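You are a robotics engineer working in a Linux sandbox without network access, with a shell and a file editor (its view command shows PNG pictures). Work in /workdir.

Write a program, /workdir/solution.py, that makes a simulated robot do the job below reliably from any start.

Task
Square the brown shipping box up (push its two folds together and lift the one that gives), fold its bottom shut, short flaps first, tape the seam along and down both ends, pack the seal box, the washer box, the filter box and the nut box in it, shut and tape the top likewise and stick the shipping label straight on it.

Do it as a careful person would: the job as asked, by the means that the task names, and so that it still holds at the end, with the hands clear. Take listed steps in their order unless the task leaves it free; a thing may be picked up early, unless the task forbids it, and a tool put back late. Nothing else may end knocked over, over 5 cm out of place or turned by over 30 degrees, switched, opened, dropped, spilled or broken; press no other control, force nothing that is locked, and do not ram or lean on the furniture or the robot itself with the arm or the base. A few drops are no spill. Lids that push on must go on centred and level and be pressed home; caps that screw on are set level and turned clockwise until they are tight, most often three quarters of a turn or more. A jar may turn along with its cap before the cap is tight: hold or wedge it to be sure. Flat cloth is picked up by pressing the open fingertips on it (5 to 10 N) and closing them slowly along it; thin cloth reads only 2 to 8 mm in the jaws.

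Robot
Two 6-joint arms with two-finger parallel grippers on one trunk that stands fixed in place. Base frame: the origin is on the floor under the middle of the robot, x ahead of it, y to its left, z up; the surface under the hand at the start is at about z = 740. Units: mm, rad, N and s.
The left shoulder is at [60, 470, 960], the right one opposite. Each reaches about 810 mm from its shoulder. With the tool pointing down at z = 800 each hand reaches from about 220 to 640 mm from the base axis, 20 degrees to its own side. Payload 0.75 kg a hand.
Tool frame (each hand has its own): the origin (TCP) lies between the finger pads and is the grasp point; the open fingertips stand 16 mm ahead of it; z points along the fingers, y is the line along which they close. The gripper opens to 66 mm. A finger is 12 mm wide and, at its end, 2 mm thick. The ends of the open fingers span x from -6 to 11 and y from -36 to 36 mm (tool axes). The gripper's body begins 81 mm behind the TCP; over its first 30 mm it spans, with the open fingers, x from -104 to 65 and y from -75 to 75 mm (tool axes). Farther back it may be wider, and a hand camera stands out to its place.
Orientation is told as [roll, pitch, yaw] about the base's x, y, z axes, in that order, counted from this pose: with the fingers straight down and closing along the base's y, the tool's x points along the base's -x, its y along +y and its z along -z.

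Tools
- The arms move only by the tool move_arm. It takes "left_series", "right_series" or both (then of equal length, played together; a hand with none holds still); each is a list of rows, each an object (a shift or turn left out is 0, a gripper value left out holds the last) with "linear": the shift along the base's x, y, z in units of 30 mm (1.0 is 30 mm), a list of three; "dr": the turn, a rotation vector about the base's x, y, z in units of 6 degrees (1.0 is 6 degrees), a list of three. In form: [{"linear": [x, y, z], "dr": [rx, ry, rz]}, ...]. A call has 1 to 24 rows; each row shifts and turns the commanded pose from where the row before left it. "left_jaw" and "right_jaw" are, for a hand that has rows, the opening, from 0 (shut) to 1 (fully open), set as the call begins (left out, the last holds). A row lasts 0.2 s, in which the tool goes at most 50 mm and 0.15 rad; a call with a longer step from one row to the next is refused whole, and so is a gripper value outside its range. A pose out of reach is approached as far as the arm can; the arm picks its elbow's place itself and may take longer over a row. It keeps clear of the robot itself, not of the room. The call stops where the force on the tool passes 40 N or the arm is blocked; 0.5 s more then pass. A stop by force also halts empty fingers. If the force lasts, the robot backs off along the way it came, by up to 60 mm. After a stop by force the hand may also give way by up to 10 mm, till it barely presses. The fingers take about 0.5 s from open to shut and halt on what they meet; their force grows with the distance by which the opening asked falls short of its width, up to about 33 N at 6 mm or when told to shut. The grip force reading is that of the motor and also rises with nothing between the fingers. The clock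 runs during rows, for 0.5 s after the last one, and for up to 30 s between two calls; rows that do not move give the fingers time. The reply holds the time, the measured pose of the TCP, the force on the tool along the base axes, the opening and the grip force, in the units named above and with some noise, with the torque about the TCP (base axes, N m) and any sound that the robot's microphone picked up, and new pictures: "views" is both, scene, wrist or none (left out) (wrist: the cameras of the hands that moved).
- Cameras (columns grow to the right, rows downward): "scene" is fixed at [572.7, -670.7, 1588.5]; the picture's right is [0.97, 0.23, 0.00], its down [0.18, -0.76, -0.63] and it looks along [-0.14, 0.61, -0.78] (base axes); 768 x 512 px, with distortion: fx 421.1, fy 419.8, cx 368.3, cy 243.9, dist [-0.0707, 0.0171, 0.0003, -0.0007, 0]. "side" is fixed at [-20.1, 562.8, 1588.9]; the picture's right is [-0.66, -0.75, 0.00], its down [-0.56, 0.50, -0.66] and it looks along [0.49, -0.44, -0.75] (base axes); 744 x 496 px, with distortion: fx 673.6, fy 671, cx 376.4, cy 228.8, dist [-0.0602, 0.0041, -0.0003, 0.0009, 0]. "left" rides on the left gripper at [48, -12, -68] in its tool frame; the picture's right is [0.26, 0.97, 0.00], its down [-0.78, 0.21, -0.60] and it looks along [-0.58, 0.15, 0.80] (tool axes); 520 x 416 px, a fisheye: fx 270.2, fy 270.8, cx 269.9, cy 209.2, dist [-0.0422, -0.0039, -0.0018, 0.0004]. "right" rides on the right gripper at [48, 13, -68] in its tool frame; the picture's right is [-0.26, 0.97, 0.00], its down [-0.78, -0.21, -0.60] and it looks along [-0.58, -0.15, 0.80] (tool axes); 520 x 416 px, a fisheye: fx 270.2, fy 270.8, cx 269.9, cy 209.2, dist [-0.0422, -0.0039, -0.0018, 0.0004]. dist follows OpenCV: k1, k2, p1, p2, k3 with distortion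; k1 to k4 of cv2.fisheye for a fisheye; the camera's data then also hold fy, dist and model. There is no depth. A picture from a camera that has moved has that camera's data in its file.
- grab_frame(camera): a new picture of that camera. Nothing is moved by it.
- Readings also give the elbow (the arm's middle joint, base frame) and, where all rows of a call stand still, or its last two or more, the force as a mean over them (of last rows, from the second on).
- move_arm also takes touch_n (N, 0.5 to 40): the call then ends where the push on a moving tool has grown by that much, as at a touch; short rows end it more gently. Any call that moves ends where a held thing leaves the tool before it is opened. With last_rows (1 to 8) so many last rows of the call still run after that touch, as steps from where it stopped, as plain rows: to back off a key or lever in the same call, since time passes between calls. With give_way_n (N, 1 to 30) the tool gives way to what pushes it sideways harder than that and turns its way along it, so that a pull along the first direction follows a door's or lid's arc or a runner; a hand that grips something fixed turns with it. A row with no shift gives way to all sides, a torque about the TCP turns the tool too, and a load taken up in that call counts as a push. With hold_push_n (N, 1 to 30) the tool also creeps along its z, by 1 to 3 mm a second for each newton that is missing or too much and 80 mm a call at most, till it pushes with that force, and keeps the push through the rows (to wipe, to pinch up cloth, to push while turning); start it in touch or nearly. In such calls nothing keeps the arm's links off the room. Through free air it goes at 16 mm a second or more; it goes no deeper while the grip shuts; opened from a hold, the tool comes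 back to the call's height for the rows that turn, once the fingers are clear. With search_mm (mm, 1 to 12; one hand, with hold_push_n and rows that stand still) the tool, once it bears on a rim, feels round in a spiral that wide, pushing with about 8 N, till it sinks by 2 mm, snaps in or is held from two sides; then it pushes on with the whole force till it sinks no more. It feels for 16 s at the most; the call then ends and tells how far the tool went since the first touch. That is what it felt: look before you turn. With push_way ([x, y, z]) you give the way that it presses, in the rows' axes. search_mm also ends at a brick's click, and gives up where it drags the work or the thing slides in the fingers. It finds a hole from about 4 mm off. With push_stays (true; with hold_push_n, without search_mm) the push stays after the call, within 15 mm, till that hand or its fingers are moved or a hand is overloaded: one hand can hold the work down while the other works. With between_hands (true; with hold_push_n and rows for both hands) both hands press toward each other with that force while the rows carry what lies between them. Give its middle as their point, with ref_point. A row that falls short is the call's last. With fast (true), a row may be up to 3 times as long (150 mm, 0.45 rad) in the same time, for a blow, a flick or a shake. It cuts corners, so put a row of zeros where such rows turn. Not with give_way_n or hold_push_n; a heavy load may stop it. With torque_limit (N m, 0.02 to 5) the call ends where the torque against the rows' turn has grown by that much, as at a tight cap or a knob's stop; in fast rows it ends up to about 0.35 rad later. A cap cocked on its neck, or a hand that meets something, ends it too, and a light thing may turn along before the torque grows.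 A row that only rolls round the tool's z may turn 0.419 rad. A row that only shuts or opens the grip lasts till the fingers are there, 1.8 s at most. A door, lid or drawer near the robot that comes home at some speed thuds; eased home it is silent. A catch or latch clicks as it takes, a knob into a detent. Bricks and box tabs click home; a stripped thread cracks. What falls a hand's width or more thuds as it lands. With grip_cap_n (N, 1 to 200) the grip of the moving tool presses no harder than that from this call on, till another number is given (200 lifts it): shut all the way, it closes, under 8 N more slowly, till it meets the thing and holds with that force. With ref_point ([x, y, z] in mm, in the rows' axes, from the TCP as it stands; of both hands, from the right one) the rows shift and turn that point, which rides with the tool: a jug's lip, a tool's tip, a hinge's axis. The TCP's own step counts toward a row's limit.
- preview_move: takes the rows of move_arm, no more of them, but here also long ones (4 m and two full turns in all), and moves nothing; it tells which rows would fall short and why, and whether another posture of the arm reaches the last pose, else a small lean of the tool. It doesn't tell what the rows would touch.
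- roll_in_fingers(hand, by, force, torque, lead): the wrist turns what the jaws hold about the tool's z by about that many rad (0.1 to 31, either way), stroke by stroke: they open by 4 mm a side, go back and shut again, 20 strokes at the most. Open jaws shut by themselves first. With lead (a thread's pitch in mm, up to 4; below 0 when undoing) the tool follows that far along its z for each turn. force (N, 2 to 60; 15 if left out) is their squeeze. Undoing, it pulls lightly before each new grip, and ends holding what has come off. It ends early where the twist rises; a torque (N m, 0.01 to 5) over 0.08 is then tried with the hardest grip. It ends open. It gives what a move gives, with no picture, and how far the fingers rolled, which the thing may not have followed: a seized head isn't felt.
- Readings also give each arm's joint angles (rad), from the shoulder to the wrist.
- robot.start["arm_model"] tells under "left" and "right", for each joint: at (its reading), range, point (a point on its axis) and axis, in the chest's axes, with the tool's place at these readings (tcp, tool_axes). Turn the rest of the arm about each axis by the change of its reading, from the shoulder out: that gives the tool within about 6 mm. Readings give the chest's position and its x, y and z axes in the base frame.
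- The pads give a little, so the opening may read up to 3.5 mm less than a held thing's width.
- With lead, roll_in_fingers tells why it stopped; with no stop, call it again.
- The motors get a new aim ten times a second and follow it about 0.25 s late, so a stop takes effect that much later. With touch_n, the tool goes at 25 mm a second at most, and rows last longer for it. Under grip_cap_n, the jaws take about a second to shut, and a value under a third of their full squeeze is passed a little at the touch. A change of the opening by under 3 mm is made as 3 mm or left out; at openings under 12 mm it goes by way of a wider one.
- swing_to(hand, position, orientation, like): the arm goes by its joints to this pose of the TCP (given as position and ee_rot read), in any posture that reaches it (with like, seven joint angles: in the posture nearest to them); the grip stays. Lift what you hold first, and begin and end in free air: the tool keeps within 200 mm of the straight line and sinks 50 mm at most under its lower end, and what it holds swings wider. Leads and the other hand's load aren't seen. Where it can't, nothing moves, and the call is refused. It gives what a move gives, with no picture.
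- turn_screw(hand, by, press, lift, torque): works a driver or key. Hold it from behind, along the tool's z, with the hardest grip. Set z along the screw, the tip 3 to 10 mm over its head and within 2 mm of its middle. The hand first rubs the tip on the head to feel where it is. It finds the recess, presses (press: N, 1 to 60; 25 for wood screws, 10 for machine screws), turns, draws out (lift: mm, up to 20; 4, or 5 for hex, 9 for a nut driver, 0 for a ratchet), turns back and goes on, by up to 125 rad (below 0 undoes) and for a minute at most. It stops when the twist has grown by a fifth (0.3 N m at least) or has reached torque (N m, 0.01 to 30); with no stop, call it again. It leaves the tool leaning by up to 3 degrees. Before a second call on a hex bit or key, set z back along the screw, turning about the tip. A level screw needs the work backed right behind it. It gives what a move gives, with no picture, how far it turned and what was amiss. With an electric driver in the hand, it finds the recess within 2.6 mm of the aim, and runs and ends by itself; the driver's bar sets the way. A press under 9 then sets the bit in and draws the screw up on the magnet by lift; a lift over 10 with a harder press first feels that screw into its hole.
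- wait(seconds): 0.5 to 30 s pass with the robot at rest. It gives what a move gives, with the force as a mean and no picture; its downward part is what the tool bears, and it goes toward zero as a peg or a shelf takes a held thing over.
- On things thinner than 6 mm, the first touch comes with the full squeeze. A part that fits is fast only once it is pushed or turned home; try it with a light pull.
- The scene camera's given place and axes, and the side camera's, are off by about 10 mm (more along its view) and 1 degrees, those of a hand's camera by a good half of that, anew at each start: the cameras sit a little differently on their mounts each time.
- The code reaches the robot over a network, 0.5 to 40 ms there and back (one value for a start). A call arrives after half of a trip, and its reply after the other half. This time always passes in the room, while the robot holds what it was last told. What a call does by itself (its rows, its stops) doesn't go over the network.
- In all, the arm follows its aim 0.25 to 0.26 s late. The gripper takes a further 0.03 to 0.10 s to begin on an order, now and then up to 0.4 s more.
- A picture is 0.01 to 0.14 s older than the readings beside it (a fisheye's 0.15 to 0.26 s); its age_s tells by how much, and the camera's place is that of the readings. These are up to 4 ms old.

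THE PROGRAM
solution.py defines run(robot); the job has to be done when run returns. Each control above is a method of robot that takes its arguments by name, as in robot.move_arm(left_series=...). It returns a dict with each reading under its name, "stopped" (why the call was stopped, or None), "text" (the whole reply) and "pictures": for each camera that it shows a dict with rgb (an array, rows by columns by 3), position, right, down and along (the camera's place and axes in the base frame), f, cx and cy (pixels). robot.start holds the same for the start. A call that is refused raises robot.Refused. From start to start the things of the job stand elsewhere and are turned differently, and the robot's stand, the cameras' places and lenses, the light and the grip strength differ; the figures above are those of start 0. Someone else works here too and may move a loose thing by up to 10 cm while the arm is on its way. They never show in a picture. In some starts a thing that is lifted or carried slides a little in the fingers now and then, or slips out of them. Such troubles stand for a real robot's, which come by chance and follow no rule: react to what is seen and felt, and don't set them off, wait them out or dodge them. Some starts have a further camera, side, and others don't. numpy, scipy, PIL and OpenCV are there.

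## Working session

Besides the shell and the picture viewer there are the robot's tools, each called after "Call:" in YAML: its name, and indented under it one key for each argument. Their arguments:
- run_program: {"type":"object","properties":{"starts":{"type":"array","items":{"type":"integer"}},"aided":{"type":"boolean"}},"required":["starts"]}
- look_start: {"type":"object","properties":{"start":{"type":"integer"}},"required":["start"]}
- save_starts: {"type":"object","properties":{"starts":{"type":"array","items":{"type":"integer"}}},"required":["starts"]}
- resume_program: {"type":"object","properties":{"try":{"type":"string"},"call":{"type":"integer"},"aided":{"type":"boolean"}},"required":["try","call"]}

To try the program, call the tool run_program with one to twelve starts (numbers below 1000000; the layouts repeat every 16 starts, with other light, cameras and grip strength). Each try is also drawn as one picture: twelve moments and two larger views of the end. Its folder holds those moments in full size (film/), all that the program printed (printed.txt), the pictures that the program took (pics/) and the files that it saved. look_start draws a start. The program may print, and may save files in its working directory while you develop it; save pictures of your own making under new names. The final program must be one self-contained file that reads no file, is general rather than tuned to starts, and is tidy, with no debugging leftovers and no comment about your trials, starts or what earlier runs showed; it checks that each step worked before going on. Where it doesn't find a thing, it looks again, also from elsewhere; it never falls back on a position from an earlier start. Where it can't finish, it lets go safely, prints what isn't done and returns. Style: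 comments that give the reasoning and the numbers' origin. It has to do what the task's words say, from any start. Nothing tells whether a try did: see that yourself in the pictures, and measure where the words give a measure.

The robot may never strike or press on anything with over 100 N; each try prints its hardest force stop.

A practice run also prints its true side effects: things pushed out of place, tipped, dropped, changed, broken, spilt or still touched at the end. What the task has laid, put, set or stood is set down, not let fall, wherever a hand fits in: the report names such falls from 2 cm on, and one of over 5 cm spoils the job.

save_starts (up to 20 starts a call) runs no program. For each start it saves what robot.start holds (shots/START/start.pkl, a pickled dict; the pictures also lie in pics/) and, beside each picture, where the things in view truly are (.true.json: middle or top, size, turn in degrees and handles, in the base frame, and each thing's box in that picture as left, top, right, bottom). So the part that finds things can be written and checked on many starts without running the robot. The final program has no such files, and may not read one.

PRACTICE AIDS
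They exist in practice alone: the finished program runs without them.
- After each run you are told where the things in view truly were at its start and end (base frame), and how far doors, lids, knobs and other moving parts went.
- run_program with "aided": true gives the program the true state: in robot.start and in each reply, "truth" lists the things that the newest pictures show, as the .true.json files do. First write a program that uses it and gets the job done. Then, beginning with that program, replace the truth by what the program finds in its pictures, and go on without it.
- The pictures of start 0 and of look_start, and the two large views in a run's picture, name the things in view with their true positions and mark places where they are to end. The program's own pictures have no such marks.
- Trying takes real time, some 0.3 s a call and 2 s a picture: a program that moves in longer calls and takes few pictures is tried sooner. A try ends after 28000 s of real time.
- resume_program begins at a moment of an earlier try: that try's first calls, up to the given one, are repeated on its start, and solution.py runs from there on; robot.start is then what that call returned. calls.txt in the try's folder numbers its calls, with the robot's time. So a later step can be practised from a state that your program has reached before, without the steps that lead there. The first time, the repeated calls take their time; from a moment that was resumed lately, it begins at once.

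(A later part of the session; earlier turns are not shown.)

View /workdir/tmp/v2.png

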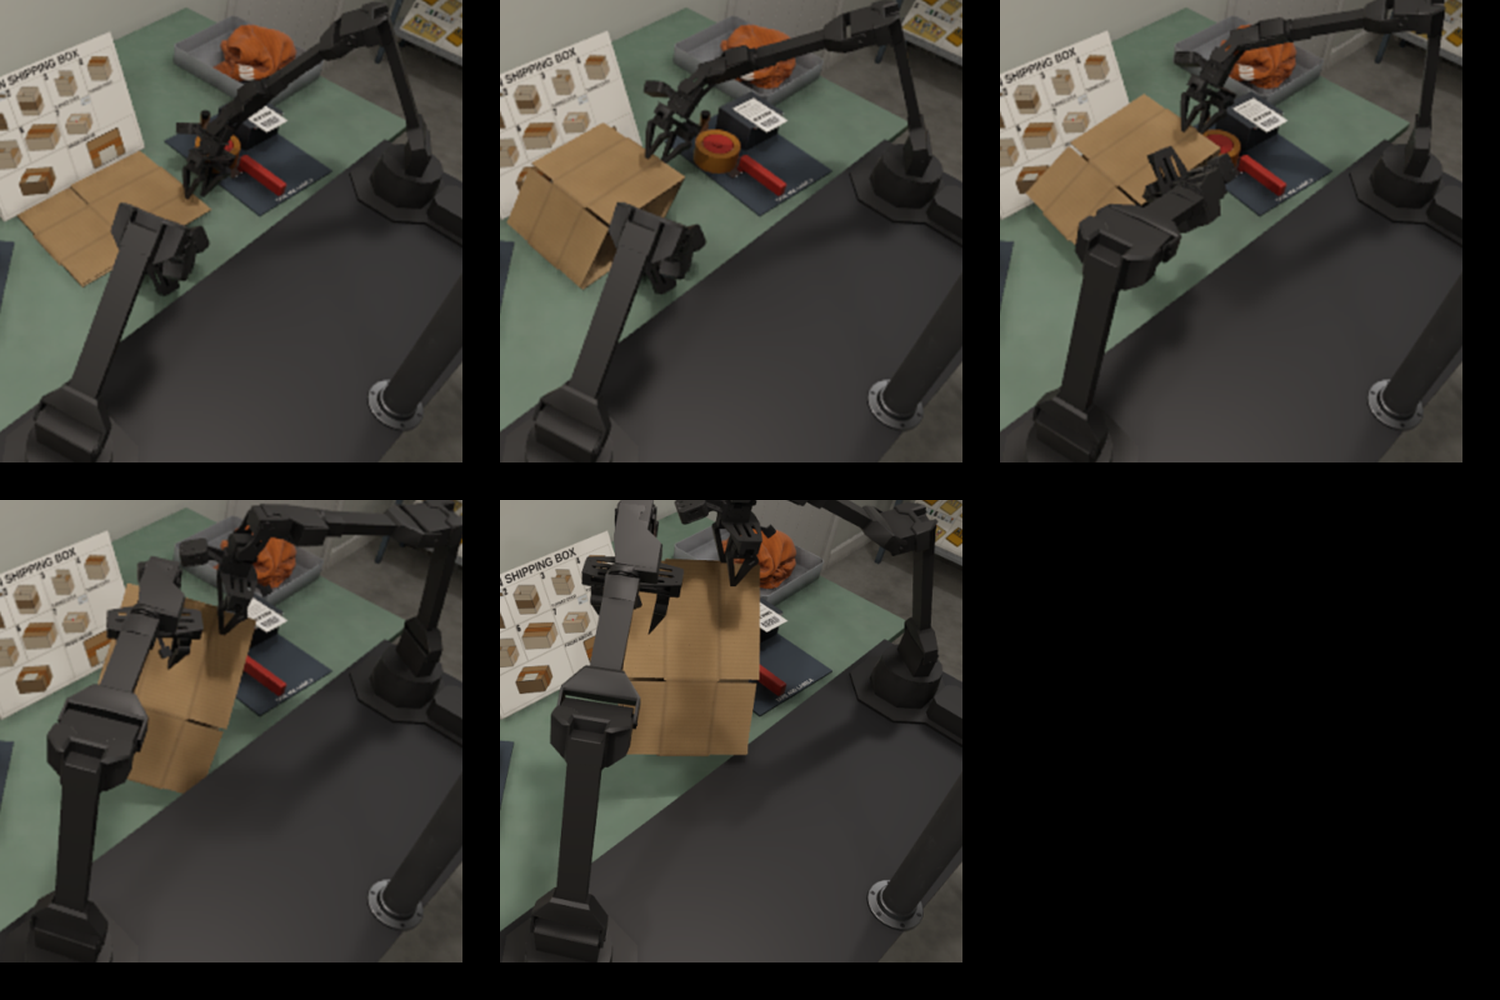

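View /workdir/tmp/v.png

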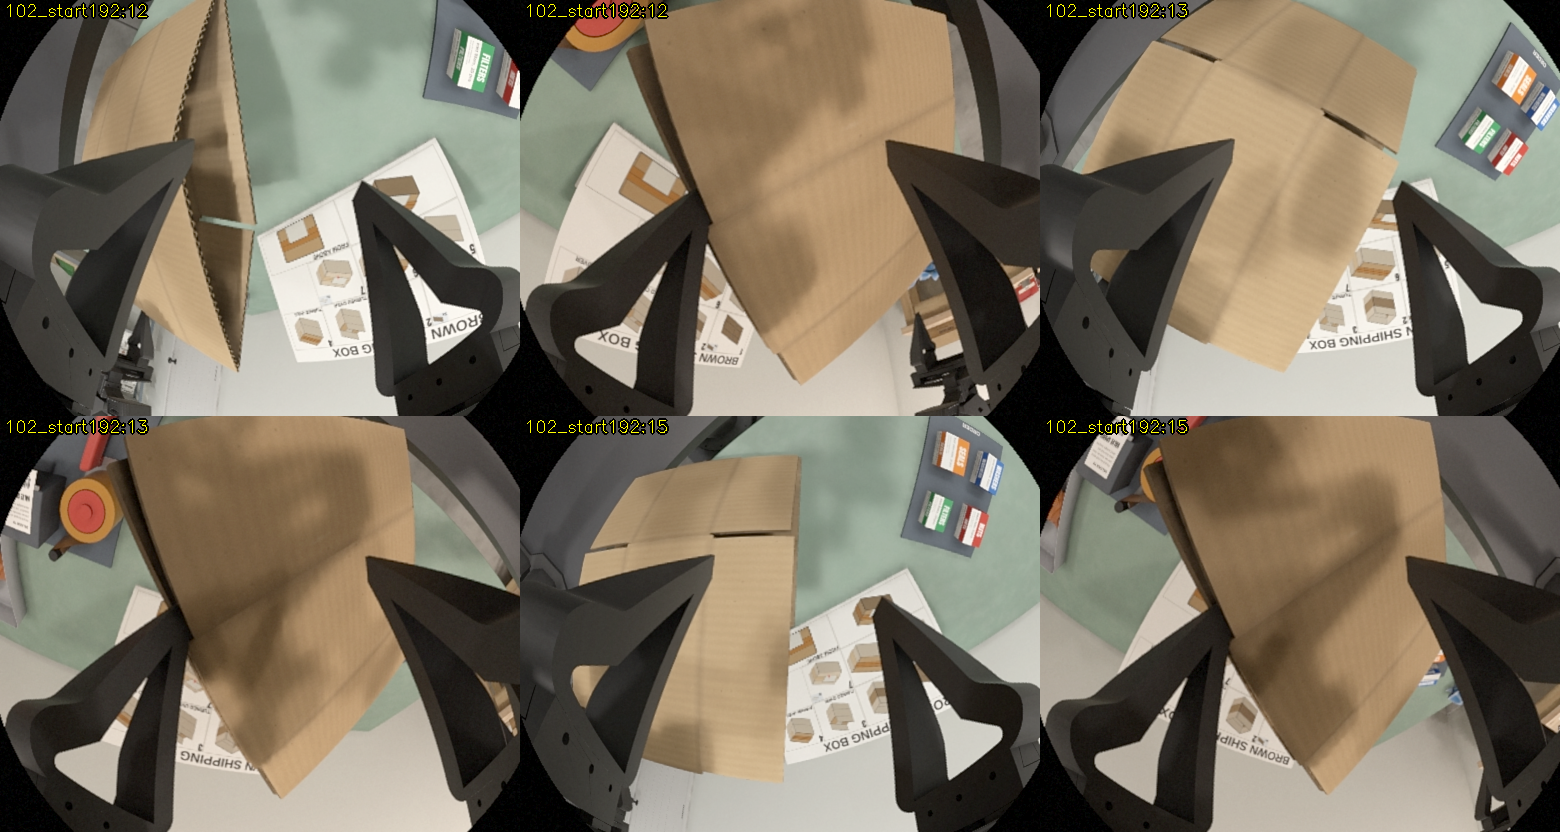

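```bash
cd /workdir; cat src/labelling.py; sed -n '/=== stick_label/,$p' runs/102_start196/log.txt | cut -c1-200; ./ck 102_start196
```

```text
from packing import *

# The label's axes: origin in its middle, x along it and away from the end that overhangs the feeder.
# One finger goes under that end's right corner and one over it.
LABEL_GRIP = tip_pose(vec(-46, -26, 0), turn(Y, 22) @ hand_axes(55, 0, 90), (2, 0, 11))
LABEL_Y = -33.0


def push_out(job):
    """The hand that lays the label reaches back over the robot's platform unless the box stands 395 mm out."""
    rig, top = job.rig, job.box.top
    way = (400 - top.p[0]) / top.R[0, 1]
    if way > 12:
        top = top @ Pose(-ALONG * X)
        rig.travel(right=(top @ back_stop(25)).shifted(70 * Z), jaws={'right': 60})
        rig.reach(right=top @ back_stop(15))
        rig.move(right=top @ back_stop(-way), step=8)
        rig.move(right=(top @ back_stop(25 - way)).shifted(70 * Z))
        job.box.top = job.box.top @ Pose(way * Y)
    see_box(job)


def take_label(job):
    rig, centre = job.rig, job.gun @ vec(-100, -85, 0)
    centre[2] = FEEDER
    label = sight(rig, ['right'], centre, lambda views: fit_label(views[0], centre, 160, range(-40, 41, 8)),
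                  'the label', 230, 88).pose
    grip = (label @ LABEL_GRIP).shifted(4 * Z)
    ready = grip @ Pose(-45 * Z)
    rig.travel(right=ready.shifted(90 * Z), jaws={'right': 30})
    rig.reach(right=ready)
    view, = rig.look('right')
    again = Sighting(view, view.white(), LABEL_HALF, 1, label, 1)
    rig.seen('the label', None, again)
    if again.quality < 0.7 or apart(again.pose, label)[0] > 9:
        raise Snag('the label is not where it was')
    rig.reach(right=grip, step=10)
    rig.move(jaws={'right': 0}, rest=4, grip_cap_n=200)
    rig.move(right=[grip.shifted(45 * Z), grip.shifted(vec(-20, 0, 130))], step=12)


def hanging_label(held):
    """The label as six strips that droop like a beam. Values: shift and turn of the held end, slope of the free one."""
    def shape(v):
        slope = 22 + (v[:, 6:] - 22) * (1 - (1 - np.arange(6) / 5) ** 3)
        R = turns(Y, slope.ravel()).reshape(-1, 6, 3, 3)
        along = R[..., 0] * LABEL_HALF[0] / 3
        return placed(Slabs(np.cumsum(along, 1) - along / 2, R, [LABEL_HALF / [6, 1, 1]] * 6), held, v)
    return shape


def label_askew(rig):
    """The label sags and turns between the pads. Returns the angle by which its free end hangs to the side."""
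    views = rig.look('left')
    held = rig.pose('right') @ LABEL_GRIP.inv() @ Pose([-LABEL_HALF[0], 0, 4])
    fit = locate(views, [views[0].white()], hanging_label(held), [[0, 0, 0, -6, 0, yaw, 42] for yaw in (0, 12, -12)],
                 [6, 6, 3, 5, 4, 10, 10], [15, 15, 0, 0, 0, 25, 0], enough=0.7, spacing=4)
    rig.seen('the label held', views, fit)
    if fit.found < 25:
        raise Snag('the label is not between the fingers')
    first, *_, last = held.inv() @ hanging_label(held)(fit.x[None]).p[0]
    return np.degrees(np.arcsin((last - first)[1] / (LABEL_HALF[0] * 5 / 3)))


def lay_label(job):
    """The free end touches first and sticks; the hand then comes down and back, so that the label lies out flat."""
    rig, top = job.rig, job.box.top @ Pose(LABEL_Y * Y)

    def at(x, z, y=0):
        return top @ Pose([x, y, z]) @ LABEL_GRIP

    rig.travel(right=at(14, 105), left=vantage('left', top @ vec(0, 0, 70), 230, -40, 88))
    rig.reach(right=at(14, 105))
    askew = label_askew(rig)
    rig.note('askew', askew)
    rig.packed(top)
    top = top @ Pose().turned(turn(Z, -askew), vec(*LABEL_GRIP.p[:2], 0))
    rig.reach(right=at(14, 80))
    rig.reach(right=at(13, 50), step=6)
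    rig.reach(right=at(2, 20), step=6)
    rig.move(jaws={'right': 12}, rest=3)
    rig.move(right=at(-3, 25, -30), step=6)
    rig.move(right=at(2, 80, -90), step=12)


def label_on_box(job):
    """The label's pose, if it lies on the box's top."""
    rig, top = job.rig, see_box(job).top
    rig.travel(left=vantage('left', top.p, 280, -40, 92))
    seen = fit_label(rig.look('left')[0], top.p, 70, azimuth_of(top.R[:, 0]) + np.arange(-40, 41, 8))
    rig.seen('the label', None, seen)
    rig.packed(top)
    return level([*seen.pose.p[:2], top.p[2]], azimuth_of(seen.pose.R[:, 0])) if seen.quality > 0.7 else None


def press_label(job, label):
    """Dabs the label down from its middle outward; wiping could shift it before the glue holds."""
    rig, R = job.rig, hand_axes(90, 66)
    park(rig, 'left')
    rig.travel(right=label @ touching(40 * Z, Z, R, 20), jaws={'right': 20})
    for x in (0, 40, -40):
        for y in (0, 27, -27):
            dab = label @ touching(vec(x, y, 0), Z, R, 20)
            rig.move(right=dab.shifted(14 * Z), step=15)
            with suppress(Snag):
                rig.move(right=rig.loaded('right', dab, (-5 * Z, TIP)), step=8)
            rig.note('dab', (label.inv() @ (rig.pose('right') @ TIP))[2], rig.force('right')[2])
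            rig.move(right=dab.shifted(14 * Z), step=15)


def stick_label(job):
    for _ in range(4):
        try:
            push_out(job)
            take_label(job)
            lay_label(job)
        except Snag:
            withdraw(job.rig, job.box.top.p[2] + 115)
        label = label_on_box(job)
        if label:
            break
    else:
        raise Trouble('the label could not be laid on the box')
    press_label(job, label)
    label = label_on_box(job)
    if not label or apart(label, job.box.top)[1] > 7:
        raise Trouble('the label does not lie straight on the box')
=== stick_label t917 n667
  see#63 the box q0.88 n222 [1 -2 0 -0 0 -0 89 78 81 64 83] | [363 -45 792] y150.0 t90 c88 fb=90 bt=90 ft=90 lt=92 rt=90
   top [399.9 21.5 843.9] -29.6
  see#64 the label q1.00 n88 [448 -451 821 0] | [450 -450 821] y-90.0 t0
  see#65 the label q1.00 n52 [447 -451 821 1] | [450 -450 821] y-90.0 t0
   HEARD stopped in row 16 (right hand): the held thing left the tool; the commanded pose is now the measured one
   STOP ('lay_label', 72) stopped in row 16 (right hand): the held thing left the tool; the comm {'left': '[59 37 38 -1 103 17]', 'right': '[54 21 118 -81 58 -98]'}
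  see#66 the box q0.88 n218 [-0 0 0 -0 0 -0 88 79 82 64 83] | [363 -45 792] y150.0 t90 c88 fb=90 bt=90 ft=90 lt=92 rt=90
   top [399.9 21.7 844.0] -29.6
  see#67 the label q0.00 n0 [331 91 844 -46] | [439 -346 813] y123.0 t16
   in box sea [18 -33 -80] y92 t5 was [-3 41 -77] y0 t0 fil [-47 -26 -80] y95 t0 nut [-4 -25 -43] y91 t1
  see#68 the box q0.88 n213 [0 -0 -0 -0 0 -0 89 78 82 63 83] | [363 -45 792] y150.0 t90 c88 fb=90 bt=90 ft=90 lt=92 rt=90
   top [399.9 21.5 844.0] -29.6
  see#69 the label q0.75 n36 [437 -354 821 39] | [439 -346 813] y123.0 t16
   STOP ('take_label', 31) stopped in row 2 (right hand): the force on the tool passed its limit  {'right': '[-25 44 100 58 100 -39]'}
  see#70 the box q0.87 n217 [-0 -0 -0 0 0 0 89 79 82 64 84] | [363 -45 792] y150.0 t90 c88 fb=90 bt=90 ft=90 lt=92 rt=90
   top [399.6 21.3 843.9] -29.6
  see#71 the label q0.00 n0 [331 90 844 -38] | [439 -346 813] y123.0 t17
   in box sea [18 -33 -80] y92 t5 was [-3 41 -77] y0 t0 fil [-47 -26 -80] y95 t0 nut [-4 -25 -43] y91 t1
  see#72 the box q0.88 n220 [1 -0 -0 -0 0 -0 89 79 81 64 83] | [363 -45 792] y150.0 t90 c88 fb=90 bt=90 ft=90 lt=92 rt=90
   top [400.1 20.9 843.8] -29.6
  see#73 the label q0.74 n35 [437 -354 821 40] | [439 -346 813] y123.0 t17
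   STOP ('take_label', 31) stopped in row 2 (right hand): the force on the tool passed its limit  {'right': '[-26 44 99 58 100 -40]'}
  see#74 the box q0.87 n212 [-0 0 -0 0 0 0 89 79 82 64 84] | [363 -45 792] y150.0 t90 c88 fb=90 bt=90 ft=90 lt=92 rt=90
   top [399.7 21.2 843.6] -29.5
  see#75 the label q0.00 n0 [331 90 844 -38] | [439 -346 813] y122.0 t17
   in box sea [18 -33 -80] y92 t5 was [-3 41 -77] y0 t0 fil [-47 -26 -80] y95 t0 nut [-4 -25 -43] y91 t1
  see#76 the box q0.87 n216 [-0 0 -0 0 0 -0 89 79 82 64 83] | [363 -45 792] y150.0 t90 c88 fb=90 bt=90 ft=90 lt=92 rt=90
   top [399.5 21.5 843.6] -29.5
  see#77 the label q0.22 n13 [616 -288 821 -29] | [439 -346 813] y122.0 t17
  see#78 the label q1.00 n43 [432 -355 821 34] | [439 -346 813] y122.0 t17
   STOP ('take_label', 31) stopped in row 2 (right hand): the force on the tool passed its limit  {'right': '[-28 41 107 61 95 -43]'}
  see#79 the box q0.87 n215 [0 -0 0 -0 0 -0 89 79 82 64 83] | [363 -45 792] y150.0 t90 c88 fb=90 bt=90 ft=90 lt=92 rt=90
   top [399.8 21.1 843.6] -29.6
  see#80 the label q0.00 n0 [331 90 844 -38] | [439 -346 813] y122.0 t17
   in box sea [18 -33 -80] y92 t5 was [-3 41 -77] y0 t0 fil [-47 -26 -80] y95 t0 nut [-4 -25 -43] y91 t1
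TROUBLE the label could not be laid on the box
102_start196 survey@1 square_box@28 stand_up@102 fold1@119 tape1@205 turn_over@290 pack@330 fold2@486 tape2@579 stick_label@667
```

```bash
cd /workdir; cat src/packing.py src/goods.py; for s in 194 202 201; do sed -n '/=== pack/,/=== fold2/p' runs/102_start$s/log.txt | cut -c1-210; done
```

```text
from goods import *

FLOOR = -98.5
# Places in the box: x, y, height of the underside over the floor, azimuth and lean. They leave the ends free, where
# the short flaps have to dip in, and the nut box lies across two others.
SLOTS = {'seal': (23, -32, 0, -90, -6), 'washer': (0, 41, 0, 0, 15), 'filter': (-34, -32, 3, -90, 6), 'nut': (0, -28, 36, -90, 0)}
# The hand in the axes of an item, whose origin is the middle of its top.
ITEM_GRIP = tip_pose(vec(0, 0, -13), hand_axes(0, 76), TIP)


def slot_pose(name):
    x, y, lift, azimuth, lean = SLOTS[name]
    _, width, height = ITEMS[name]
    flat = level([x, y, FLOOR + lift + height + 2], azimuth)
    lean *= np.sign(flat.R[:, 0] @ (X + Y))
    return flat @ Pose().turned(turn(X, lean), vec(0, -np.sign(lean) * width / 2, -height))


def pick_pose(item):
    """Of the two ways round and a few leans, the grip that is most upright and well within reach."""
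    def cost(pose, lean):
        q, spare = joints_for('left', pose.shifted(60 * Z))
        return abs(lean) + 2 * max(0, 15 - spare) + 3 * abs(q[5])

    options = [(item @ Pose(R=turn(Z, way) @ turn(X, lean)) @ ITEM_GRIP, lean)
               for way in (0, 180) for lean in (0, 5, -5, 10, -10, 15, -15)]
    return min(options, key=lambda option: cost(*option))[0]


def over_flaps(pose):
    return within_reach('left', Pose([*pose.p[:2], TABLE + 235], pose.R), 5)


def find_item(rig, name):
    """Looks over the order board from several places. What may be the item, but is half hidden by a finger or shows
    poorly, gets a closer look."""
    middle = vec(490, 380, ORDER_BOARD + ITEMS[name][2])
    for x, y, distance, swing in ((0, 0, 380, 18), (-110, 0, 380, -8), (0, -110, 420, 30), (0, 110, 420, 5), (0, 0, 520, 0)):
        target = middle + vec(x, y, 0)
        for far in (distance, 300):
            seen = fit_item(look_at(rig, ['left'], target, far, 86, swing)[0], name, middle, 300, ITEMS[name])
            rig.seen('the %s box' % name, None, seen)
            if seen.quality > 0.7:
                return seen.pose
            target = middle + np.clip(seen.pose.p - middle, [-190, -200, 0], [90, 200, 0])
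    raise Trouble('the %s box was not found' % name)


def holds_item(rig, name):
    return abs(rig.width('left') - ITEMS[name][1]) < 7 and rig.reply['left_grip_force'] > 5


def pick_item(rig, name):
    """Returns the hand's pose at the grip."""
    item = find_item(rig, name)
    rig.travel(left=over_flaps(pick_pose(item)))
    for _ in range(3):
        rig.reach(left=pick_pose(item).shifted(60 * Z))
        seen = fit_item(rig.look('left')[0], name, item.p, 110, ITEMS[name])
        rig.seen('the %s box' % name, None, seen)
        if seen.quality < 0.7:
            break
        moved, item = np.linalg.norm(seen.pose.p - item.p), seen.pose
        if moved < 15:
            grip = pick_pose(item)
            rig.reach(left=grip.shifted(25 * Z), within=1.5)
            rig.reach(left=grip, step=8)
            rig.move(jaws={'left': 0}, rest=4, grip_cap_n=14)
            rig.note('holds', rig.width('left'), rig.reply['left_grip_force'])
            if holds_item(rig, name):
                return grip
            break
    raise Snag('the %s box is not in the fingers' % name)


def set_down(rig, grip):
    rig.move(left=rig.aim['left'].shifted(50 * Z), step=15)
    rig.travel(left=[over_flaps(rig.aim['left']), over_flaps(grip)])
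    rig.reach(left=grip.shifted(55 * Z), step=20)
    rig.reach(left=grip, step=8, within=2)
    rig.note('in')
    rig.move(jaws={'left': rig.width('left') + 8}, rest=3)
    rig.move(left=[grip @ Pose(-25 * Z), over_flaps(grip @ Pose(-25 * Z))], step=25, grip_cap_n=200)


def move_item(job, name):
    """An item that cannot be got into its place goes back to where it was, so that it is never let fall."""
    rig, top = job.rig, job.box.top
    grip = pick_item(rig, name)
    try:
        if apart(see_box(job, hands=['right']).top, top)[0] > 12:
            raise Snag('the box has been moved')
        set_down(rig, top @ slot_pose(name) @ ITEM_GRIP)
    except Snag:
        if not holds_item(rig, name):
            raise
        set_down(rig, grip)


def in_box(views, top, name):
    """The area (mm2) of the item's colour that shows through the box's opening, at the height of the item's top."""
    x, y = np.meshgrid(np.arange(-105, 106, 2.0), np.arange(-70, 71, 2.0))
    points = np.stack([x, y, np.full_like(x, slot_pose(name).p[2])], -1)
    areas = []
    for view in views:
        eye = top.inv() @ view.pose.p
        rim = points + (eye - points) * points[..., 2:] / (points[..., 2:] - eye[2])
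        through = inside(rim[..., 0] / INNER_L, rim[..., 1] / INNER_W)
        areas.append(4 * (sample(view.coloured(HUES[name]), view.project(top @ points)) * through).sum())
    return max(areas)


def pack_item(job, name):
    rig = job.rig
    for _ in range(4):
        open_wide(job)
        try:
            move_item(job, name)
        except Snag:
            withdraw(rig, TABLE + 235)
        top = see_box(job).top
        rig.travel(left=vantage('left', top @ slot_pose(name).p, 300, -40, 92))
        area = in_box(rig.look(*HANDS), top, name)
        rig.note('area', area)
        rig.packed(top)
        if area > 400:
            return
    raise Trouble('the %s box could not be packed' % name)


def pack(job):
    for name in ITEMS:
        pack_item(job, name)
from turning import *

# Length, width and height (mm) of the small boxes, and the hue of the coloured half of their faces.
ITEMS = {'seal': (75, 56, 36), 'washer': (80, 50, 40), 'filter': (70, 45, 34), 'nut': (80, 52, 38)}
HUES = {'seal': vec(0.75, -0.9), 'washer': vec(-0.8, 0.7), 'filter': vec(-0.75, -0.45), 'nut': vec(1.2, -0.15)}
# Logarithms of red, green and blue of the top's coloured half, white letters included, over those of its white half.
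TINTS = {'seal': vec(0, -0.37, -0.77), 'washer': vec(-0.51, -0.33, -0.09), 'filter': vec(-0.62, -0.26, -0.48),
         'nut': vec(-0.15, -0.77, -0.8)}
ORDER_BOARD = TABLE + 6
LABEL_HALF, FEEDER = vec(57, 38, 0.2), TABLE + 81


class Sighting:
    """A thing with a level, oblong top, as one picture shows it: the middle of the top, with x along it."""

    def __init__(self, view, paint, half, score, pose, rise):
        body = rigid([((0, 0, -half[2]), 0, half)], pose)
        fit = Fit([view], [paint], body, np.zeros(6), [8, 8, rise, 0, 0, 8], reaches=(10, 6, 4, 3), spacing=4)
        self.pose, self.half = adjusted(pose, fit.x), half
        self.score, self.fit, self.found, self.x = score, fit, fit.found, np.r_[self.pose.p, azimuth_of(self.pose.R[:, 0])]
        # Print, blur and shaded sides leave about two thirds of the match and of the outline.
        self.quality = min(score / 0.6, fit.quality / 0.7, 1)


def fit_item(view, name, centre, reach, size):
    """The item's top is half white and half coloured. Whatever the light, the two halves keep their ratio."""
    def rate(coloured, plain, around):
        ratio = np.log((coloured[..., :3] + 6) / (plain[..., :3] + 6))
        # Blur and glare make the colour paler, by up to a third.
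        error = ratio - np.clip(ratio @ tint / (tint @ tint), 0.65, 1.1)[..., None] * tint
        alike = np.exp(-error.var(-1) / 0.1 ** 2 - error.mean(-1) ** 2 / 0.35 ** 2)
        return alike * ramp(coloured[..., 4], 0, 0.1) * plain[..., 3] * (1 - around[..., 3])

    own, white, tint, half = view.coloured(HUES[name]), view.white(), TINTS[name], vec(*size) / 2
    parts = lambda u, v: inside(u, v) & (v > 0), lambda u, v: inside(u, v) & (v < 0), lambda u, v: border(u, v) & (v < 0)
    score, pose = best_match(view, centre, reach, half[:2], np.dstack([view.image, white, own]), parts, rate, range(0, 360, 10))
    return Sighting(view, np.maximum(own, white), half, score, pose, 3)


def fit_label(view, centre, reach, yaws):
    white = view.white()
    score, pose = best_match(view, centre, reach, LABEL_HALF[:2], white, (inside, border), lambda on, off: on * (1 - off), yaws)
    return Sighting(view, white, LABEL_HALF, score, pose, 1)
=== pack t491 n329
splayed l e[2 5 3] F[2 1 2] r e[-4 -8 -20] F[0 -0 4] [356 -31 866] y150.0 t123 c88 bb=90 fb=90 lb=90 rb=90 bt=-44 ft=-47
  see#29 the box q0.91 n212 [7 6 -1 0 -0 7 88 -0 2 -39 -36] | [356 -47 792] y153.0 t90 c88 fb=90 rb=90 bt=-39 ft=-39
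   top [390.7 22.6 844.4] -26.4
  see#30 the seal box q1.00 n79 [533 321 783 -86] | [535 319 764] y-86.0 t0
  see#31 the seal box q1.00 n79 [534 320 783 -86] | [535 319 764] y-86.0 t0
holds 55.7 13.3
  see#32 the box q0.88 n125 [-0 0 -0 0 -0 -0 88 0 1 -39 -38] | [356 -47 792] y153.0 t90 c88 bb=90 bt=-39 ft=-39
   top [390.6 23.1 844.2] -26.5
in l e[0 0 0] F[1 -1 2] r e[-2 -5 -18] F[-4 -3 -2] [356 -47 792] y153.0 t90 c88 bb=90 fb=90 lb=90 rb=90 ft=-39
  see#33 the box q0.90 n219 [0 -1 -1 -0 -0 0 88 -0 1 -39 -39] | [356 -47 792] y153.0 t90 c88 fb=90 rb=90 bt=-39 ft=-39
   top [390.5 22.2 843.6] -26.4
area 3587.8
   in box sea [18 -30 -80] y91 t5
  see#35 the washer box q1.00 n81 [634 324 786 -91] | [635 322 766] y-91.0 t0
  see#36 the washer box q1.00 n81 [634 323 787 -91] | [635 322 766] y-91.0 t0
holds 49.3 12.0
  see#37 the box q0.91 n125 [-0 1 0 0 -0 -0 88 0 1 -40 -40] | [356 -47 792] y153.0 t90 c88 bt=-39 ft=-39
   top [390.8 23.3 843.7] -26.6
in l e[0 0 0] F[3 -4 5] r e[-2 -6 -23] F[3 3 1] [357 -53 792] y153.0 t90 c88 bb=90 fb=90 lb=90 rb=90 bt=-39
  see#38 the box q0.92 n214 [3 -3 -0 0 -0 -0 88 -0 1 -39 -39] | [358 -51 792] y153.0 t90 c88 fb=90 rb=90 bt=-39 ft=-39
   top [392.3 19.0 843.5] -26.8
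area 819.9
   in box sea [19 -37 -79] y92 t5 was [-3 39 -76] y0 t0
  see#40 the filter box q1.00 n40 [538 193 781 -87] | [539 189 763] y-89.0 t0
  see#41 the filter box q1.00 n71 [539 189 781 -89] | [539 189 763] y-89.0 t0
holds 44.5 12.8
  see#42 the box q0.87 n122 [0 1 0 0 -0 -0 88 0 1 -40 -39] | [358 -51 792] y153.0 t90 c88 bb=90 lb=90 rb=90 bt=-39 ft=-39
   top [392.8 19.6 843.5] -27.0
in l e[0 0 0] F[2 -2 14] r e[-2 -7 -21] F[3 4 -0] [364 -57 792] y153.0 t90 c88 bb=90 fb=90 lb=90 rb=90 ft=-39
  see#43 the box q0.87 n202 [7 -3 -0 -0 -0 0 88 -1 1 -37 -38] | [363 -56 792] y153.0 t90 c88 fb=90 rb=90 bt=-38 ft=-39
   top [397.6 14.1 843.3] -26.7
area 916.9
   in box sea [45 -36 -78] y86 t0 was [-3 38 -76] y0 t0 fil [-49 -29 -79] y90 t0
  see#45 the nut box q1.00 n72 [639 194 784 -84] | [639 192 765] y-85.0 t0
  see#46 the nut box q0.36 n13 [606 214 785 -81] | [600 255 765] y-81.0 t0
   SHORT ('withdraw', 54) ['left hand out of reach, approached as fa:row 3 (row 3: the arm is stretched; short by 19.0 mm and 0.0']
   SHORT ('see_box', 170) ['left hand out of reach, approached as fa:row 1 (row 1: the arm is stretched; short by 6.0 mm and 0.01']
  see#47 the box q0.91 n219 [-0 -0 -0 0 -0 0 88 -1 1 -38 -39] | [363 -56 792] y153.0 t90 c88 fb=90 rb=90 bt=-38 ft=-39
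   top [397.5 14.1 843.2] -26.7
area 15.9
   in box sea [45 -36 -78] y86 t0 was [-3 38 -76] y0 t0 fil [-49 -29 -79] y90 t0
  see#49 the nut box q1.00 n78 [598 257 784 -80] | [600 255 765] y-81.0 t0
  see#50 the nut box q1.00 n83 [599 256 785 -80] | [600 255 765] y-81.0 t0
holds 51.2 11.7
  see#51 the box q0.94 n131 [-0 1 0 0 -0 -0 88 -1 1 -39 -38] | [363 -56 792] y153.0 t90 c88 bb=90 lb=90 bt=-38 ft=-39
   top [397.7 14.7 843.4] -26.9
in l e[0 0 0] F[-2 2 11] r e[0 1 2] F[3 3 2] [363 -56 792] y153.0 t90 c88 bb=90 fb=90 lb=90 rb=90 ft=-39
  see#52 the box q0.90 n217 [0 -1 -0 0 -0 0 88 -1 1 -39 -39] | [363 -56 792] y153.0 t90 c88 bb=90 rb=90 bt=-38 ft=-39
   top [397.4 13.7 843.3] -26.8
area 1597.8
   in box sea [46 -36 -78] y86 t0 was [-3 50 -76] y0 t0 fil [-53 -29 -79] y92 t0 nut [-6 -15 -54] y91 t34
=== fold2 t706 n512
=== pack t494 n327
splayed l e[-0 -6 10] F[2 -4 7] r e[5 1 6] F[1 3 6] [341 -49 792] y150.0 t90 c87 bb=90 fb=90 bt=-87 ft=-89
  see#30 the box q0.89 n231 [3 1 -1 0 -0 1 87 0 0 -47 -45] | [345 -47 792] y149.0 t90 c87 fb=90 rb=90 bt=-48 ft=-49
   top [379.8 22.6 844.7] -31.2
  see#31 the seal box q0.90 n47 [668 297 782 104] | [673 295 764] y104.0 t0
   SHORT ('pick_item', 56) ['left hand out of reach, approached as fa:row 10 (row 10: the arm is stretched; short by 10.0 mm and 0']
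  see#32 the seal box q0.78 n47 [669 297 782 104] | [673 295 764] y104.0 t0
holds 56.4 12.7
  see#33 the box q0.91 n126 [1 0 -0 0 -0 0 88 0 1 -47 -46] | [345 -47 792] y149.0 t90 c87 fb=90 bt=-48 ft=-49
   top [381.0 22.1 844.3] -30.9
in l e[0 0 0] F[2 -2 7] r e[5 2 6] F[-0 0 -1] [346 -48 792] y149.0 t90 c87 bb=90 fb=90 lb=90 rb=90 ft=-49
  see#34 the box q0.85 n218 [0 -1 -0 0 -0 -0 87 0 1 -47 -48] | [346 -48 792] y149.0 t90 c87 fb=90 rb=90 bt=-48 ft=-49
   top [380.8 21.4 844.1] -31.2
area 3979.2
   in box sea [11 -28 -80] y92 t4
  see#36 the washer box q1.00 n76 [570 277 786 100] | [575 274 766] y99.0 t0
  see#37 the washer box q1.00 n52 [647 315 786 99] | [650 313 766] y99.0 t0
  see#38 the washer box q1.00 n73 [647 315 786 99] | [650 313 766] y99.0 t0
holds 50.0 12.4
  see#39 the box q0.92 n130 [1 1 -0 0 -0 0 88 0 1 -47 -44] | [346 -48 792] y149.0 t90 c87 fb=90 bt=-48 ft=-49
   top [381.9 21.7 843.8] -30.9
in l e[0 0 0] F[-2 2 26] r e[6 1 1] F[3 2 2] [348 -51 792] y149.0 t90 c87 bb=90 fb=90 lb=90 rb=90 bt=-48
  see#40 the box q0.88 n214 [4 -4 -0 0 -0 -0 87 0 0 -47 -46] | [348 -53 792] y149.0 t90 c87 bb=90 rb=90 bt=-48 ft=-49
   top [383.0 16.6 843.7] -31.0
area 1049.0
   in box sea [9 -28 -81] y93 t4 was [-6 39 -77] y1 t0
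  see#42 the filter box q0.86 n29 [640 425 780 101] | [645 422 763] y101.0 t0
  see#43 the filter box q1.00 n58 [642 424 780 101] | [645 422 763] y101.0 t0
holds 44.5 12.6
  see#44 the box q0.87 n124 [1 1 -0 0 -0 -0 87 0 0 -47 -45] | [348 -53 792] y149.0 t90 c87 fb=90 bt=-48 ft=-49
   top [384.1 16.6 843.4] -31.0
in l e[0 0 0] F[-7 8 37] r e[5 1 -2] F[3 4 2] [350 -57 792] y149.0 t90 c87 bb=90 fb=90 lb=90 rb=90 ft=-49
   STOP ('set_down', 82) stopped in row 1 (left hand): the force on the tool passed its limit a {'left': '[53 49 64 19 66 -74]'}
  see#45 the box q0.90 n232 [6 -4 0 0 -0 0 87 0 0 -47 -45] | [352 -59 792] y149.0 t90 c87 fb=90 rb=90 bt=-48 ft=-49
   top [387.2 10.5 843.5] -30.8
area 901.5
   in box sea [9 -29 -81] y94 t4 was [-6 39 -77] y1 t0 fil [-58 -28 -74] y91 t90
  see#47 the nut box q1.00 n33 [552 406 785 105] | [547 401 765] y105.0 t0
  see#48 the nut box q1.00 n66 [544 402 784 105] | [547 401 765] y105.0 t0
holds 51.1 11.8
  see#49 the box q0.95 n135 [0 1 -0 0 -0 0 88 -0 0 -47 -44] | [352 -59 792] y149.0 t90 c87 bt=-48 ft=-49
   top [388.0 10.9 843.4] -30.7
in l e[0 0 0] F[-8 10 3] r e[0 -2 -2] F[4 4 1] [352 -59 792] y149.0 t90 c87 bb=90 fb=90 lb=90 rb=90 ft=-49
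  see#50 the box q0.88 n230 [-1 -1 0 0 -0 -0 87 1 0 -47 -45] | [352 -59 792] y149.0 t90 c87 fb=90 rb=90 bt=-48 ft=-49
   top [387.0 10.2 843.5] -30.9
area 1872.8
   in box sea [9 -29 -81] y94 t4 was [-6 39 -77] y1 t0 fil [-58 -28 -74] y91 t90 nut [-5 -27 -41] y90 t7
=== fold2 t689 n490
=== pack t471 n309
splayed l e[-1 -7 10] F[1 -4 6] r e[-1 1 4] F[2 4 7] [342 -50 792] y149.0 t90 c87 bb=90 fb=90 rb=90 bt=-88 ft=-90
  see#29 the box q0.91 n222 [1 1 -1 0 -0 -1 87 0 0 -47 -46] | [345 -47 792] y148.0 t90 c87 fb=90 rb=90 bt=-48 ft=-49
   top [379.3 24.2 844.8] -31.5
  see#30 the seal box q1.00 n78 [617 392 782 -153] | [622 387 764] y-154.0 t0
  see#31 the seal box q1.00 n81 [618 391 783 -153] | [622 387 764] y-154.0 t0
holds 55.6 13.7
  see#32 the box q0.92 n121 [-0 0 -1 0 -0 -0 87 0 -0 -47 -47] | [345 -47 792] y148.0 t90 c87 fb=90 bt=-48 ft=-49
   top [379.4 24.6 844.2] -31.8
in l e[0 0 0] F[4 -6 -1] r e[1 -0 4] F[0 -1 0] [345 -47 792] y148.0 t90 c87 bb=90 fb=90 lb=90 rb=90 ft=-49
  see#33 the box q0.89 n220 [0 -1 -0 0 -0 0 88 -0 0 -47 -49] | [345 -47 792] y148.0 t90 c87 fb=90 rb=90 bt=-48 ft=-49
   top [379.4 23.9 844.0] -31.5
area 2584.0
   in box sea [19 -32 -80] y90 t5
  see#35 the washer box q1.00 n74 [659 303 786 -159] | [663 296 766] y-159.0 t0
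   SHORT ('pick_item', 56) ['left hand out of reach, approached as fa:row 8 (row 8: the arm is stretched; short by 4.0 mm and 0.01']
  see#36 the washer box q1.00 n72 [660 300 787 -158] | [663 296 766] y-159.0 t0
holds 49.1 12.1
  see#37 the box q0.94 n122 [-1 1 -0 0 -0 -0 87 -0 -0 -47 -46] | [345 -47 792] y148.0 t90 c87 bb=90 fb=90 bt=-48 ft=-49
   top [379.3 24.9 843.7] -31.7
   SHORT ('set_down', 78) ['left hand out of reach, approached as fa:row 4 (row 4: the arm is stretched; short by 34.0 mm and 0.0']
   STOP ('set_down', 79) stopped in row 5 (left hand): the arm was blocked (hand on something o {'left': '[53 39 74 -20 61 34]'}
in l e[0 0 0] F[3 -1 2] r e[0 -0 -0] F[0 0 0] [274 -148 792] y153.0 t90 c87 fb=90 bt=-48 ft=-49
  see#38 the box q0.93 n169 [-13 -125 -0 -0 0 6 88 0 0 -49 -46] | [274 -148 792] y153.0 t90 c87 fb=90 lb=90 bt=-48 ft=-49
   top [302.7 -75.2 843.6] -26.2
area 0.0
   in box sea [19 -32 -80] y90 t5
  see#40 the box q0.86 n209 [-2 -1 0 0 -0 -0 88 -0 0 -47 -46] | [347 -45 792] y147.0 t90 c87 fb=90 rb=90 bt=-46 ft=-49
   top [382.8 25.4 843.7] -32.2
  see#41 the washer box q1.00 n59 [658 304 786 -160] | [663 297 766] y-161.0 t0
  see#42 the washer box q1.00 n78 [659 302 787 -160] | [663 297 766] y-161.0 t0
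holds 49.1 13.0
  see#43 the box q0.93 n120 [-1 1 -0 0 -1 -0 88 -0 -1 -47 -44] | [347 -45 792] y147.0 t90 c87 fb=90 bt=-46 ft=-49
   top [382.7 26.6 843.4] -32.5
in l e[0 0 0] F[6 -5 10] r e[1 2 -2] F[3 4 -0] [349 -47 792] y147.0 t90 c87 bb=90 fb=90 lb=90 rb=90 bt=-46
  see#44 the box q0.89 n208 [2 -3 0 0 -0 0 87 -0 2 -46 -46] | [347 -47 792] y147.0 t90 c87 fb=90 rb=90 bt=-46 ft=-49
   top [382.5 23.2 843.7] -32.5
area 958.0
   in box sea [16 -35 -80] y95 t4 was [-6 38 -77] y3 t0
  see#46 the filter box q1.00 n57 [499 338 780 -157] | [504 334 763] y-157.0 t0
  see#47 the filter box q1.00 n71 [499 338 781 -156] | [504 334 763] y-157.0 t0
holds 44.5 13.0
  see#48 the box q0.92 n119 [-1 0 -0 0 -0 -0 87 -0 2 -47 -44] | [347 -47 792] y147.0 t90 c87 bb=90 rb=90 bt=-46 ft=-49
   top [382.2 23.8 843.4] -32.7
in l e[0 0 0] F[-1 -2 18] r e[-1 1 -3] F[2 4 1] [351 -53 792] y147.0 t90 c87 bb=90 fb=90 lb=90 rb=90 ft=-49
  see#49 the box q0.90 n206 [10 -3 0 0 -0 1 87 -1 3 -47 -44] | [354 -55 792] y147.0 t90 c87 fb=90 rb=90 bt=-46 ft=-49
   top [389.4 15.7 843.6] -32.2
area 1142.1
   in box sea [17 -35 -80] y93 t5 was [-7 38 -77] y3 t0 fil [-49 -29 -80] y92 t0
  see#51 the nut box q1.00 n66 [541 247 784 -152] | [545 243 765] y-153.0 t0
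  see#52 the nut box q1.00 n79 [541 247 785 -152] | [545 243 765] y-153.0 t0
holds 51.1 12.6
  see#53 the box q0.94 n119 [-0 1 -0 0 -1 -0 87 -1 2 -47 -43] | [354 -55 792] y147.0 t90 c87 bb=90 lb=90 rb=90 bt=-46 ft=-49
   top [389.5 16.5 843.4] -32.6
in l e[0 0 0] F[-9 13 0] r e[-1 0 -2] F[3 2 1] [354 -55 792] y147.0 t90 c87 bb=90 fb=90 lb=90 rb=90 ft=-49
  see#54 the box q0.91 n219 [-0 -1 0 0 -0 0 87 -1 2 -47 -44] | [354 -55 792] y147.0 t90 c87 fb=90 rb=90 bt=-46 ft=-49
   top [389.1 15.9 843.4] -32.4
area 1759.5
   in box sea [17 -35 -79] y93 t5 was [-7 38 -76] y3 t0 fil [-49 -29 -79] y92 t0 nut [-6 -29 -40] y90 t5
=== fold2 t736 n519
```

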